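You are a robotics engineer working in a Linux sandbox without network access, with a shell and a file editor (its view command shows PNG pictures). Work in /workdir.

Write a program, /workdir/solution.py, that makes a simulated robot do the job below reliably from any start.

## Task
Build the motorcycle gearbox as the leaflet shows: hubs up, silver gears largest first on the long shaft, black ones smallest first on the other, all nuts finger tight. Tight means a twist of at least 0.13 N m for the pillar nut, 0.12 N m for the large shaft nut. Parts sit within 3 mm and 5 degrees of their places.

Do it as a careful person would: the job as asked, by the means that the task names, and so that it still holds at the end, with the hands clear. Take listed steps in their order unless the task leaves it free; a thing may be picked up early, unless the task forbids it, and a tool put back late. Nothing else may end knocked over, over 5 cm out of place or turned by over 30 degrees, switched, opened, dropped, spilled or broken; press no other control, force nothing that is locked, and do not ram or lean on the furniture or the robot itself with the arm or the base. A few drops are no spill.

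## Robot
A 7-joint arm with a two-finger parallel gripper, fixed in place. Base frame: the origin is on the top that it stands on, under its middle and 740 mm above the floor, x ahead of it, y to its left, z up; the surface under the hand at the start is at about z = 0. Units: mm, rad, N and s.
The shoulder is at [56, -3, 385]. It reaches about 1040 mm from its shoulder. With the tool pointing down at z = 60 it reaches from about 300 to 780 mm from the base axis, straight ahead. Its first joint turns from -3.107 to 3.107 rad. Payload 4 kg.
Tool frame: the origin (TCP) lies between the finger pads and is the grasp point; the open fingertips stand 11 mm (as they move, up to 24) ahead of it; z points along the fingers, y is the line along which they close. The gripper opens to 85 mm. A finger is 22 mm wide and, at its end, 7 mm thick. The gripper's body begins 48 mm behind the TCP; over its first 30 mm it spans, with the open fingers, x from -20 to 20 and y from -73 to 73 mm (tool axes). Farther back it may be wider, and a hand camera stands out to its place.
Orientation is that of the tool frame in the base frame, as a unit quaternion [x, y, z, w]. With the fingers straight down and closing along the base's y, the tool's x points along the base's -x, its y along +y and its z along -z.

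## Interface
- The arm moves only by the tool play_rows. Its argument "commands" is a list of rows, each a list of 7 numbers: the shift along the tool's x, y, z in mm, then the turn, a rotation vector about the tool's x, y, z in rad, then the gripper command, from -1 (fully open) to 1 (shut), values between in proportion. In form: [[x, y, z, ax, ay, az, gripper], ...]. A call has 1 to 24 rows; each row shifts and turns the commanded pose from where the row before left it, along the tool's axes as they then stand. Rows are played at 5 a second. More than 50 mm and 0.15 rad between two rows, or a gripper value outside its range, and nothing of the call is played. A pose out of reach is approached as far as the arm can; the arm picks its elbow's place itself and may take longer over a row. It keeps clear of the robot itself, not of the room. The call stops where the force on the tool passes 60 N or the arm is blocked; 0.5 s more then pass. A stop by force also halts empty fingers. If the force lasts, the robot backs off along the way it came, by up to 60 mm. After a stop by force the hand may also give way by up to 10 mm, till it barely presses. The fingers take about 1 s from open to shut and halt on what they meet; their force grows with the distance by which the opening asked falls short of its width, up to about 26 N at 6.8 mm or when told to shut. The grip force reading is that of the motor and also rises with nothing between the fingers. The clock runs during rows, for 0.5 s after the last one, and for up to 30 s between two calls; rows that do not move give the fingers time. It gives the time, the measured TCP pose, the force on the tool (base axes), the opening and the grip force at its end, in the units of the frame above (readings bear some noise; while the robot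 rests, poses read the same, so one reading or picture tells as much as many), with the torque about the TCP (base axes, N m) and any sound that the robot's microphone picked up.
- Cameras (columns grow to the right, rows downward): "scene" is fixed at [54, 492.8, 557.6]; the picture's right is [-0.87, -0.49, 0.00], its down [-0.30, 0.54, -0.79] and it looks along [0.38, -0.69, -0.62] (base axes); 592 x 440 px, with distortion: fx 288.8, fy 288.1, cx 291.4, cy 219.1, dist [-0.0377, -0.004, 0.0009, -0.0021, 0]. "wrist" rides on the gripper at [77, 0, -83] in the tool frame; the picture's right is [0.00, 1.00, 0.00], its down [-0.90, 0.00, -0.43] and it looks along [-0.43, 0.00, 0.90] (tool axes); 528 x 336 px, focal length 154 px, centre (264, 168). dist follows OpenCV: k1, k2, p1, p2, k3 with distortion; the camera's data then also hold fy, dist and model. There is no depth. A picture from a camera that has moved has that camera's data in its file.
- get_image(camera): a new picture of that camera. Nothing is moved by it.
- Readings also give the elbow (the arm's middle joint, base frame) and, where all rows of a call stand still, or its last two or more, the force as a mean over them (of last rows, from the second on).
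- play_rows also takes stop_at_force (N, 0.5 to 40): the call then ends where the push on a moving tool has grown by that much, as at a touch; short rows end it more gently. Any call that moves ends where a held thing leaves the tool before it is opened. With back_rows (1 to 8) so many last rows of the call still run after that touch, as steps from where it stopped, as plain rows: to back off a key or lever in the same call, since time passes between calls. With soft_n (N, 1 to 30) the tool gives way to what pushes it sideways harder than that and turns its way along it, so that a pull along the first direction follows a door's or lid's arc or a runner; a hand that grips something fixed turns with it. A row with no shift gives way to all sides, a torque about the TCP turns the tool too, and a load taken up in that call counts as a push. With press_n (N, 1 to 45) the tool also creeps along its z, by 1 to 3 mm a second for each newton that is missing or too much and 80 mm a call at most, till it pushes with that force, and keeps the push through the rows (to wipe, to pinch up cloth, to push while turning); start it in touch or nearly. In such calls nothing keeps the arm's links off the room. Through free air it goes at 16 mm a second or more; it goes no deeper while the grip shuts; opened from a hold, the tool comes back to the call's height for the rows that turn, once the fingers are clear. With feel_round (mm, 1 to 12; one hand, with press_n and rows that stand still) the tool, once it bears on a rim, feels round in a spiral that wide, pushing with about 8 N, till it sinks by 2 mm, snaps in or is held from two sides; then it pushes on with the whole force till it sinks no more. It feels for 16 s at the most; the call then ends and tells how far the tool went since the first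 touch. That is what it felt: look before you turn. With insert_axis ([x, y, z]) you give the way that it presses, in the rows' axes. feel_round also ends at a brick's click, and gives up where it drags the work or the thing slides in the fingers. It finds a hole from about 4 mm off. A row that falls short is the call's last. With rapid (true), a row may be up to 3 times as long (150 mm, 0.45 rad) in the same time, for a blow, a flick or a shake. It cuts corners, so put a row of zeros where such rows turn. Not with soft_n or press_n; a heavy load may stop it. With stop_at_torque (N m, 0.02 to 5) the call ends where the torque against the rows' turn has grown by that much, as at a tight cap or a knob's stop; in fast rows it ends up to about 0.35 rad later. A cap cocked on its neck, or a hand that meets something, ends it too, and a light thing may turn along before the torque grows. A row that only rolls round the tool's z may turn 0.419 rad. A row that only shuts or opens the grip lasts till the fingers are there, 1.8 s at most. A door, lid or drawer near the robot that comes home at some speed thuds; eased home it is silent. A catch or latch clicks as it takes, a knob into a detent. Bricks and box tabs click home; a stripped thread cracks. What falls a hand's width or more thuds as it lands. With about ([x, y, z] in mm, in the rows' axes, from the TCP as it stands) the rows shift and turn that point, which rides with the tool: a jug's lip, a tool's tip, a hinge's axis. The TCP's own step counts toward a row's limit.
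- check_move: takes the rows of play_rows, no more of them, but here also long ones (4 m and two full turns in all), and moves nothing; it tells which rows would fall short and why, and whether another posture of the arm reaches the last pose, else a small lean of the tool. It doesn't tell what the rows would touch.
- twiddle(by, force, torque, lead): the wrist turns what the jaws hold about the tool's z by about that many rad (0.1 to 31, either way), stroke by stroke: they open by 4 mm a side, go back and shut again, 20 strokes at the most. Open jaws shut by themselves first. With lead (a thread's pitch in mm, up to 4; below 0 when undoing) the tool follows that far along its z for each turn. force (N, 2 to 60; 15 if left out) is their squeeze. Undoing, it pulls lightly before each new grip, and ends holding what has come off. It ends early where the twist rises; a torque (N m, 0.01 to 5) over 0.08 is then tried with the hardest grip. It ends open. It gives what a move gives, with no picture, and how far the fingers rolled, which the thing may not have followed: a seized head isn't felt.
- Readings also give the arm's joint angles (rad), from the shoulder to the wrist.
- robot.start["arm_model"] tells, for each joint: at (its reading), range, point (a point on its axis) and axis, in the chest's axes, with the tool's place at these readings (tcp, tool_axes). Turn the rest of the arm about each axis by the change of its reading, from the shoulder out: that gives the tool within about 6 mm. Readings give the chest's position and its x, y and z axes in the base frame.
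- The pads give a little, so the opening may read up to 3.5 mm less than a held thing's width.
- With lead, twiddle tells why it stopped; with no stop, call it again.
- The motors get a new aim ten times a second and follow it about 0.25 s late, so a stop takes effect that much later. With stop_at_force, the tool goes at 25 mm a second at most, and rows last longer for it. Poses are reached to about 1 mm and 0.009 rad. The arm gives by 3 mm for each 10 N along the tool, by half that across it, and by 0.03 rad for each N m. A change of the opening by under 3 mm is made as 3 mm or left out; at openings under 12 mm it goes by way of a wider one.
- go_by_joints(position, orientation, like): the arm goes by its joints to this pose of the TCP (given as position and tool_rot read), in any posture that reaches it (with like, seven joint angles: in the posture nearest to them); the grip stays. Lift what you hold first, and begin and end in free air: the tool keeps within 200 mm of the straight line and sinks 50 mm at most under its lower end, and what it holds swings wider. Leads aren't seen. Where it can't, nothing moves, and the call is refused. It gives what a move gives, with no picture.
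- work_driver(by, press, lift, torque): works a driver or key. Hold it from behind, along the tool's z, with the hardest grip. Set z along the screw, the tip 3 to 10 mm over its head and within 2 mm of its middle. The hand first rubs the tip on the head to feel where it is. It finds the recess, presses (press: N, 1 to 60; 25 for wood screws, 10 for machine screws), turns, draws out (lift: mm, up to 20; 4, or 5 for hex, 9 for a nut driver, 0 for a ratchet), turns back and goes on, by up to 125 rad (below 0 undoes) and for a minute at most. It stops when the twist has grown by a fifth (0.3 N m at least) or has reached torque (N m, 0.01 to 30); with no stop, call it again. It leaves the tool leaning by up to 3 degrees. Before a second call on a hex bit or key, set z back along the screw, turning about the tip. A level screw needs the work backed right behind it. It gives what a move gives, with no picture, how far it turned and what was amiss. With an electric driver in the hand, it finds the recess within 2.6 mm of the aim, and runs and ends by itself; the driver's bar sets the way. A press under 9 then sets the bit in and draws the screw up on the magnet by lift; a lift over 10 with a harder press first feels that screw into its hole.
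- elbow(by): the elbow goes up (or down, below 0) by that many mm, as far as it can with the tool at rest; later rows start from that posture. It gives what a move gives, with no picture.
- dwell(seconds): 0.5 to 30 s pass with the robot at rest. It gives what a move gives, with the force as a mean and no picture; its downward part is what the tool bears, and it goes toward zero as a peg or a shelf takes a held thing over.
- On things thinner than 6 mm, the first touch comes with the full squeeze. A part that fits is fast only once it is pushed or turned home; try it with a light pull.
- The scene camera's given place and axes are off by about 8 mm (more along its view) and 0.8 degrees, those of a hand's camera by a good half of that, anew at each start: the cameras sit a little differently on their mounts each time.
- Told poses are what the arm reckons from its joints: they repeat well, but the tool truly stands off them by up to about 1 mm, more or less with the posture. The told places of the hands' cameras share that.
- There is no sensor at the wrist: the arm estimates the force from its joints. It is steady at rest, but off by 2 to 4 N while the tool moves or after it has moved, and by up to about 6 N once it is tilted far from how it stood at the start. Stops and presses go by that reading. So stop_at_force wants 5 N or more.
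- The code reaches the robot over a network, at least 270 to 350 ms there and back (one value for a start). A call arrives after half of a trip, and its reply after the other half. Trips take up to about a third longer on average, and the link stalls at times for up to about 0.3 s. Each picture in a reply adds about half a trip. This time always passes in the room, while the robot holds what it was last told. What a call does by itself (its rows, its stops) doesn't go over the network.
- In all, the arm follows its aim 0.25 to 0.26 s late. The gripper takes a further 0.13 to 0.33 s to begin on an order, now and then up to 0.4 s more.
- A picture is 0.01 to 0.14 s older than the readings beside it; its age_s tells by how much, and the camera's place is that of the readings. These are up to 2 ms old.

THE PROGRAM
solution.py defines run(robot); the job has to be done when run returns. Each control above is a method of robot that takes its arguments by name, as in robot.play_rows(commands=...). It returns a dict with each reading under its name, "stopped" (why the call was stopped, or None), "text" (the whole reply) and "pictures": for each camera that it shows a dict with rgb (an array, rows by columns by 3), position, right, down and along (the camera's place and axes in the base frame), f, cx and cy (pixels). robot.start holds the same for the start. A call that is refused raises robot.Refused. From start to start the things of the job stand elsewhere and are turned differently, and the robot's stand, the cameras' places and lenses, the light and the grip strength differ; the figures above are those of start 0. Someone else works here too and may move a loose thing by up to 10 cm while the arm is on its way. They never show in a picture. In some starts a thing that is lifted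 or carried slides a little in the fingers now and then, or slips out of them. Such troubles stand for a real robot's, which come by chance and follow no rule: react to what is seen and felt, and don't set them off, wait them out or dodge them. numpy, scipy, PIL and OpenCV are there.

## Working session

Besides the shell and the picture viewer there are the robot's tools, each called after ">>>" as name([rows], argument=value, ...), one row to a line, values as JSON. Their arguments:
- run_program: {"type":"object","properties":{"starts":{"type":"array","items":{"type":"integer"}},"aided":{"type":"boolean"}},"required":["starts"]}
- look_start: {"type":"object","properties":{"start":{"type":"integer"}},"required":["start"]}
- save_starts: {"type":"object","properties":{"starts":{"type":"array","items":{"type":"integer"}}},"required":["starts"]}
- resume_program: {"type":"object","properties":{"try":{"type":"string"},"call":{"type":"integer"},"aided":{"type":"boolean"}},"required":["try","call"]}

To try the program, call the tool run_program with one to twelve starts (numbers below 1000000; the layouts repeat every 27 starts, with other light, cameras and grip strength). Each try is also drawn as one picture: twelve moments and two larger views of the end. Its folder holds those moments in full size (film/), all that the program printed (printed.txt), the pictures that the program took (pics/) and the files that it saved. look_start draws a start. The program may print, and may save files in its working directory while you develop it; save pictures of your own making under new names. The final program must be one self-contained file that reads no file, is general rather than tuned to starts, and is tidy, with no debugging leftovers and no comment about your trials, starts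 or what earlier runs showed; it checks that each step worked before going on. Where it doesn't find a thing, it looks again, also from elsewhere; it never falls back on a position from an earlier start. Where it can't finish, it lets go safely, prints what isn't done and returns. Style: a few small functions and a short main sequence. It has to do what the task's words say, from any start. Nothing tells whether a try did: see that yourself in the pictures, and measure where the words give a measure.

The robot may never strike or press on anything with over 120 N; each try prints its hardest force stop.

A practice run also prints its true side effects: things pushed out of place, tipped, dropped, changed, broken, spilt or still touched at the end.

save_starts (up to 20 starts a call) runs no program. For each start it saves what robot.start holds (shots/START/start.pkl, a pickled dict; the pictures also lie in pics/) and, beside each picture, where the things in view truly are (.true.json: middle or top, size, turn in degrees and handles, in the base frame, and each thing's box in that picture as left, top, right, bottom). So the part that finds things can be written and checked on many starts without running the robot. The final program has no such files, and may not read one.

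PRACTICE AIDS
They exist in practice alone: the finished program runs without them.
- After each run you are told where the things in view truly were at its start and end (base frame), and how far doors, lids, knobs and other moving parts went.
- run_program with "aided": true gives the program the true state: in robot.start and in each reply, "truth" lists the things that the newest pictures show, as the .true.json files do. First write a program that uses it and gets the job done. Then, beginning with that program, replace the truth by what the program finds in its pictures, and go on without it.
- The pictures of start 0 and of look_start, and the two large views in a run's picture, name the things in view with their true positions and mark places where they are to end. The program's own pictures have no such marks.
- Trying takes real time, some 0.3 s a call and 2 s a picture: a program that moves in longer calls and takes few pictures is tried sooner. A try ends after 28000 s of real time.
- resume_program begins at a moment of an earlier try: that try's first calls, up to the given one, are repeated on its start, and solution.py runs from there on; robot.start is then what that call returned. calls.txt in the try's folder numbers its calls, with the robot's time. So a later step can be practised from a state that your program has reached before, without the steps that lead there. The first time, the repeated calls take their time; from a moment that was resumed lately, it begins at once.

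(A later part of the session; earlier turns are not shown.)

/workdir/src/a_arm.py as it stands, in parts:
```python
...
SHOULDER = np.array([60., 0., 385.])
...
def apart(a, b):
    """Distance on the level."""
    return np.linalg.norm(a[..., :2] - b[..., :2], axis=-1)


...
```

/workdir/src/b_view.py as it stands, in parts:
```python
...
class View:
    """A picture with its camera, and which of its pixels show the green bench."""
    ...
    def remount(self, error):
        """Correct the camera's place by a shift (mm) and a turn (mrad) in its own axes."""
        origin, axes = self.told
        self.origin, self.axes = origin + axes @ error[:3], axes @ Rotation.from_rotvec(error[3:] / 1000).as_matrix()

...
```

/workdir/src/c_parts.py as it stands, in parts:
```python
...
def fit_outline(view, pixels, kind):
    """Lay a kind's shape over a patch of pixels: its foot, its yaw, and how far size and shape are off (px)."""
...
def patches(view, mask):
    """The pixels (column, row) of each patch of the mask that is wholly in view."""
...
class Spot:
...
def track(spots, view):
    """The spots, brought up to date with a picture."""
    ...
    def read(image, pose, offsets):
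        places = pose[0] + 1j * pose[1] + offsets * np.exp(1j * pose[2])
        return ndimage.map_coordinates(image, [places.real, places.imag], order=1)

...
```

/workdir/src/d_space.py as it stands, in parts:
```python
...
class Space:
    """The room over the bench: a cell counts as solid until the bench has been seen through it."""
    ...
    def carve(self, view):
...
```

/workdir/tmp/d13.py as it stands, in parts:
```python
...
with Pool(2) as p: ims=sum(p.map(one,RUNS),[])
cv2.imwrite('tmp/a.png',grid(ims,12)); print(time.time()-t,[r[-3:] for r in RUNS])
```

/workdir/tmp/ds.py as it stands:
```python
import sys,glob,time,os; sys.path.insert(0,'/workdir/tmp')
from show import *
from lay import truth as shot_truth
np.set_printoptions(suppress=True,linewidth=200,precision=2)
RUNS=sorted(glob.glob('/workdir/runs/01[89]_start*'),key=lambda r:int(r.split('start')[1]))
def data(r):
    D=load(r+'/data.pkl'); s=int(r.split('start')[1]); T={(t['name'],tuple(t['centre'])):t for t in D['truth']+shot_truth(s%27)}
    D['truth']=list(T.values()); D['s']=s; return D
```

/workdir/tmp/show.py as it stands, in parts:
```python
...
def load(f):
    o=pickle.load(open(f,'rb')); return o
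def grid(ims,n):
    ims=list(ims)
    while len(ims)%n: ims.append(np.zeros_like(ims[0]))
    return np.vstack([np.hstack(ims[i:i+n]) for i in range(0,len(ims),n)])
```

View /workdir/tmp/b.png

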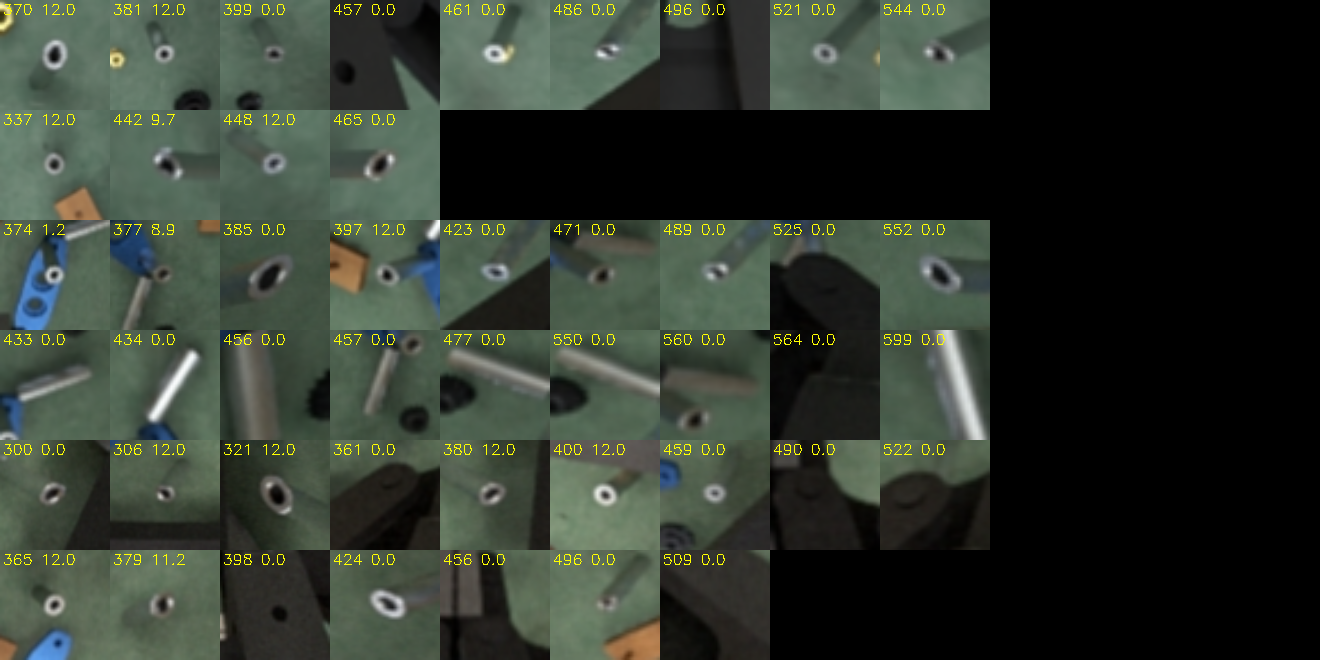

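```bash
cd /workdir; cat tmp/exp9.py | tail -90; ls runs; cat tmp/show.py
```

```text
import numpy as np, cv2, pickle, time
from scipy.spatial.transform import Rotation as Rot
CAM=np.array([77.,0,-83])
class Arm:
    def __init__(s,robot):
        s.r=robot; s.last=robot.start; s.g=-1.0; s.n=0
        s.p=np.array(s.last['position'],float); s.R=Rot.from_quat(s.last['tool_rot']).as_matrix()
    def upd(s,o):
        s.last=o; s.p=np.array(o['position'],float); s.R=Rot.from_quat(o['tool_rot']).as_matrix(); return o
    def rows(s,p,R,step=45,turn=0.14,p0=None,R0=None):
        p0=s.p if p0 is None else p0; R0=s.R if R0 is None else R0
        rv=Rot.from_matrix(R0.T@R).as_rotvec(); d=np.array(p)-p0
        n=max(1,int(np.ceil(max(np.linalg.norm(d)/step,np.linalg.norm(rv)/turn))))
        out=[]
        for i in range(n):
            Ri=R0@Rot.from_rotvec(rv*i/n).as_matrix()
            out.append([*map(float,Ri.T@d/n),*map(float,rv/n),s.g])
        return out
    def go(s,p,R,step=45,turn=0.14,**k):
        rows=s.rows(p,R,step,turn)
        for i in range(0,len(rows),24):
            o=s.upd(s.r.play_rows(commands=rows[i:i+24],**k))
            if o['stopped']: break
        return o
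    def snap(s,name,cam='wrist'):
        o=s.r.get_image(camera=cam)
        pickle.dump(o,open(f'{name}.pkl','wb'))
        return o
def down(yaw):
    x=np.array([np.cos(yaw),np.sin(yaw),0]); z=np.array([0,0,-1.]); return np.c_[x,np.cross(z,x),z]
def roty(a): return Rot.from_rotvec([0,a,0]).as_matrix()
SH=np.array([60.,0,385]); L1,L2,L3=420.8,314.4,309.6
def rz(a): return Rot.from_rotvec([0,0,a]).as_matrix()
def ik(p,R):
    W=np.asarray(p)-L3*R[:,2]-SH; h=np.hypot(W[0],W[1]); d=np.linalg.norm(W)
    c=(d*d-L1*L1-L2*L2)/(2*L1*L2)
    q4=np.arccos(np.clip(c,-1,1)); q1=np.arctan2(W[1],W[0])
    q2=np.arctan2(h,W[2])-np.arctan2(L2*np.sin(q4),L1+L2*np.cos(q4))
    M=(rz(q1)@roty(q2+q4)).T@R@rz(np.pi).T
    q6=np.arccos(M[2,2]); q5=np.arctan2(M[1,2],M[0,2]); q7=np.arctan2(M[2,1],-M[2,0])
    if abs(q5)>np.pi/2: q5,q6,q7=q5-np.pi*np.sign(q5),-q6,q7-np.pi*np.sign(q7)
    return np.array([q1,q2,0,q4,-q5,q6,-q7])
def gj(a,p,R):
    q=ik(p,R)
    return a.upd(a.r.go_by_joints(position=[float(v) for v in p],orientation=[float(v) for v in Rot.from_matrix(R).as_quat()],like=[float(v) for v in q]))
class X(Arm):
    def __init__(s,robot):
        super().__init__(robot); s.f=open('log.txt','w'); s.k=0
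        np.set_printoptions(precision=1,suppress=True,linewidth=200)
    def rep(s,tag):
        o=s.last; std=('clock','position','tool_rot','force','moment','gripper_width','grip_force','joint angles','elbow','joints allow','chest','stops so')
        extra=[l for l in o['text'].split('\n') if not l.startswith(std)]
        print(f"{tag}: t={o['clock']} p={s.p} F={o['force']} M={o['moment']} w={o['gripper_width']} gf={o['grip_force']} q3={o['joint angles'][2]}",*extra,file=s.f,flush=True)
    def tr(s,name):
        print('   ',[(t['centre'],t['yaw'],t['tilt'],t['foot_top_z']) for t in s.last.get('truth',[]) if t['name']==name],file=s.f,flush=True)
    def grip(s,w):
        s.g=float(np.clip(1-2*w/85,-1,1)); s.upd(s.r.play_rows(commands=[[0,0,0,0,0,0,s.g]]))
    def dz(s,d,step=45,**k): return s.go(s.p+[0,0,d],s.R,step=step,**k)
    def pic(s,name):
        im=s.r.get_image(camera='wrist'); pickle.dump(dict(s.last,pictures=im['pictures']),open(name+'.pkl','wb'))
    def still(s,n=2,**k): return s.upd(s.r.play_rows(commands=[[0,0,0,0,0,0,s.g]]*n,**k))
B=np.array([389.6,-35.3,0]); e=np.array([.7071,-.7071,0])
def pick(a,name,xy,ztip,R,w,tag):
    a.grip(w); c=np.array([*xy,ztip])-24*R[:,2]+[0,0,11*abs(R[2,0])]
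    gj(a,[c[0],c[1],230],R); a.go(c+[0,0,50],R); a.pic('pre'+tag); a.go(c,R,stop_at_force=8); a.rep('at '+tag); a.grip(0); a.rep('grip'); a.go([c[0],c[1],230],R); a.tr(name); a.pic('held'+tag)
def put(a,name,s,ztip_touch,ztip_end,R,tag,w,feel=True):
    def P(z): return B+e*s+[0,0,z]-24*R[:,2]+[0,0,11*abs(R[2,0])]
    gj(a,P(215),R); a.go(P(ztip_touch+4),R); a.rep('over '+tag); a.tr(name)
    a.go(P(ztip_end),R,stop_at_force=6); a.rep('down'); a.tr(name)
    if a.last['stopped'] and feel:
        a.still(press_n=8,feel_round=4,insert_axis=[float(v) for v in R.T@[0,0,-1]]); a.rep('feel'); a.tr(name)
    a.pic('in'+tag)
    if w:
        a.grip(w); a.rep('open'); a.tr(name); a.go([a.p[0],a.p[1],200],R); a.tr(name); a.pic('done'+tag)
def run(robot):
    a=X(robot)
    R=down(np.radians(-45))
    pick(a,'pillar sleeve',(301,349),46,down(.8),40,'s1'); put(a,'pillar sleeve',-70,122+46,19+46,R,'s1',30)
    T=roty(-.4)
    pick(a,'pillar sleeve',(159,112),46,down(.6)@T,40,'s2'); put(a,'pillar sleeve',70,122+46,19+46,R@T,'s2',30)
    pick(a,'bearing bridge',(253,234),2,down(np.radians(42)),62,'br'); put(a,'bearing bridge',0,141,97,R,'br',56)
    pick(a,'red shaft bearing',(604,-300),2,down(-.5),48,'b1'); put(a,'red shaft bearing',21,141,97,R,'b1',42)
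    T=roty(.35)
    pick(a,'red shaft bearing',(787,-284),1.5,down(-.4)@T,48,'b2'); put(a,'red shaft bearing',-21,141,97,R@T,'b2',42)
    pick(a,'pillar nut',(604,-201),3,down(-.4),36,'n1'); put(a,'pillar nut',70,125,110,R,'n1',0,False)
    for i in range(3):
        a.upd(robot.twiddle(by=25,force=15,torque=.16,lead=1.5)); a.rep('twiddle'); a.tr('pillar nut'); a.pic(f'tw{i}')
002_start1
004_start13
005_start40
006_start13
006_start67
006_start94
007_start13
008_start67
009_start67
010_start67
011_start67
012_start67
013_start103
013_start112
013_start122
014_start109
014_start122
015_start109
015_start122
016_start109
016_start122
017_start122
018_start112
018_start121
018_start130
019_start109
019_start111
019_start114
019_start115
019_start116
019_start118
019_start120
019_start124
019_start126
020_start115
import sys,pickle,cv2,numpy as np
def load(f):
    o=pickle.load(open(f,'rb')); return o
def grid(ims,n):
    ims=list(ims)
    while len(ims)%n: ims.append(np.zeros_like(ims[0]))
    return np.vstack([np.hstack(ims[i:i+n]) for i in range(0,len(ims),n)])
```

```bash
cd /workdir; cat > tmp/d15.py <<'E'
from d5 import *
exec(open('src/d_space.py').read())
from multiprocessing import Pool
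def one(r):
    D=data(r); err=np.load(r+'/err.npy')[0]; S=Space(); spots=[]; miss=[]; ly=[]
    for w in D['views']:
        v=View(w['pic']); v.remount(err); spots=track(spots,v)
        if w['tag'] in('base','survey'): v.bench&=~v.fingers; S.carve(v)
        else:
            c=np.array(w['tag'][1]); s=[s for s in spots if apart(s.foot,c)<15 and s.sightings[-1][0] is v]
            if not s: miss.append((w['tag'],int(np.linalg.norm(v.origin-c))))
    for t in D['truth']:
        if 'sleeve' in t['name'] and t['centre'][2]<15:
            s=min([s for s in spots if s.family is LYING],key=lambda s:apart(s.foot,np.array(t['centre'])))
            ly=[t['centre'],t.get('turn')]+[(int(np.linalg.norm(v.origin-g[LYING][1])),int(apart(v.origin,g[LYING][1])),int(g[LYING][0]),(g[LYING][1]-t['centre'])[:2].round().tolist(),round(np.degrees(g[LYING][2])%180)) for v,g in s.sightings if np.linalg.norm(v.origin-g[LYING][1])<400]
    green = ndimage.binary_opening(S.votes > 0, iterations=4)
    H=cv2.approxPolyDP(cv2.convexHull(S.places[green].astype('f4')),25,True)[:,0]
    e=np.roll(H,-1,0)-H; L=np.linalg.norm(e,axis=1); n=np.c_[e[:,1],-e[:,0]]/L[:,None]; d=((H-SHOULDER[:2])*n).sum(1)
    P=np.array([t['centre'][:2] for t in D['truth']]); m=(d[:,None]-n@(P-SHOULDER[:2]).T).min(1)
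    return D['s'],[(int(a),int(np.degrees(np.arctan2(*b[::-1]))),int(c)) for a,b,c,l in zip(d,n,m,L) if l>300],miss,ly
with Pool(2) as p:
    for o in p.map(one,RUNS): print(*o)
E
export OMP_NUM_THREADS=1; python tmp/d15.py
```

```text
109 [(798, 45, 155), (171, 135, 176), (485, -134, 237), (661, -43, 134)] [] []
111 [(669, 93, 184), (408, -180, 182), (19, -114, 168), (139, -89, 218), (880, 0, 231)] [] []
112 [(752, 44, 87), (168, 135, 208), (537, -135, 239), (646, -35, 174)] [(('smallest black gear', [171.0, 13.0, 9.0]), 403), (('bearing bridge', [269.0, 156.0, 6.0]), 177)] []
114 [(635, 3, 220), (744, 90, 161), (192, -180, 227), (544, -90, 184)] [] []
115 [(797, 44, 337), (171, 135, 245), (486, -135, 200), (655, -46, 246)] [] [[682.0, 29.0, 9.0], None, (184, 1, 13, [-1.0, 0.0], 163)]
116 [(794, 44, 108), (171, 135, 173), (486, -135, 296), (648, -40, 164)] [(('bearing bridge', [784.0, 109.0, 6.0]), 182)] []
118 [(792, 90, 268), (192, -180, 216), (496, -90, 180), (586, -9, 193), (723, 12, 158)] [(('bearing bridge', [377.0, 369.0, 6.0]), 182)] [[485.0, 417.0, 10.0], None, (340, 283, 11, [2.0, 1.0], 166), (198, 63, 11, [0.0, -2.0], 166), (188, 1, 13, [1.0, -1.0], 166), (198, 63, 13, [1.0, -1.0], 167)]
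120 [(984, 0, 193), (711, 90, 245), (684, 103, 261), (304, -180, 169), (-63, -126, 83), (128, -90, 221)] [] [[134.0, 247.0, 9.0], None, (292, 90, 13, [-0.0, 1.0], 85), (205, 83, 13, [1.0, 0.0], 85)]
121 [(617, 49, 152), (377, 135, 246), (61, -159, 116), (175, -135, 177), (900, -45, 188)] [(('bearing bridge', [253.0, 234.0, 6.0]), 184)] []
124 [(184, 90, 228), (-20, 142, 212), (152, -180, 260), (664, -90, 178), (1040, 0, 113)] [(('bearing bridge', [716.0, -297.0, 6.0]), 182)] []
126 [(175, 135, 187), (6, 172, 188), (291, -134, 228), (673, -44, 206), (976, -8, 167), (1001, 44, 152)] [] [[925.0, 335.0, 9.0], None, (223, 60, 13, [1.0, -0.0], 132)]
130 [(798, 45, 282), (171, 135, 191), (486, -135, 205), (653, -41, 188)] [(('bearing bridge', [524.0, -36.0, 6.0]), 179)] []
```

```bash
cd /workdir; cat > tmp/d16.py <<'E'
from d5 import *
ims=[]
for r in RUNS:
    D=data(r); err=np.load(r+'/err.npy')[0]
    for w in D['views']:
        if w['tag'][0]=='bearing bridge' or (D['s']==112 and w['tag'][0]=='smallest black gear'):
            v=View(w['pic']); v.remount(err); c=np.array(w['tag'][1])
            for px in patches(v,v.blue):
                if len(px)>300:
                    f,y,size,shape=fit_outline(v,px,BRIDGE); tone, tint = v.tone[px[:, 1], px[:, 0]], v.tint[px[:, 1], px[:, 0]]
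                    print(D['s'],(f-c)[:2].round(1),round(size,2),round(shape,2),np.array([np.percentile(tone, 85), max(np.percentile(tint[:, 0], 10), -.5), np.median(tint[:, 1])]))
            im=v.rgb[40:260,140:390,::-1].astype('u1').copy(); m=v.blue[40:260,140:390]; im[m^ndimage.binary_erosion(m)]=(0,255,255); cv2.putText(im,str(D['s']),(2,14),0,.5,(0,255,255)); ims.append(im)
cv2.imwrite('tmp/a.png',grid(ims,5))
E
python tmp/d16.py
```

```text
109 [0.8 0.2] 1.71 0.85 [ 0.27  0.27 -0.65]
111 [-1.1 -0.2] 1.24 0.55 [ 0.36  0.25 -0.66]
112 [ 98.5 143.7] 0.43 0.16 [ 0.12  0.19 -0.64]
114 [-0.2  1.5] 1.17 0.71 [ 0.16  0.27 -0.65]
115 [-0.7  1.5] 1.51 0.79 [ 0.37  0.29 -0.66]
120 [-1.   1.4] 1.41 0.72 [ 0.26  0.26 -0.69]
126 [-0.  -0.2] 1.7 0.63 [ 0.43  0.25 -0.64]
```

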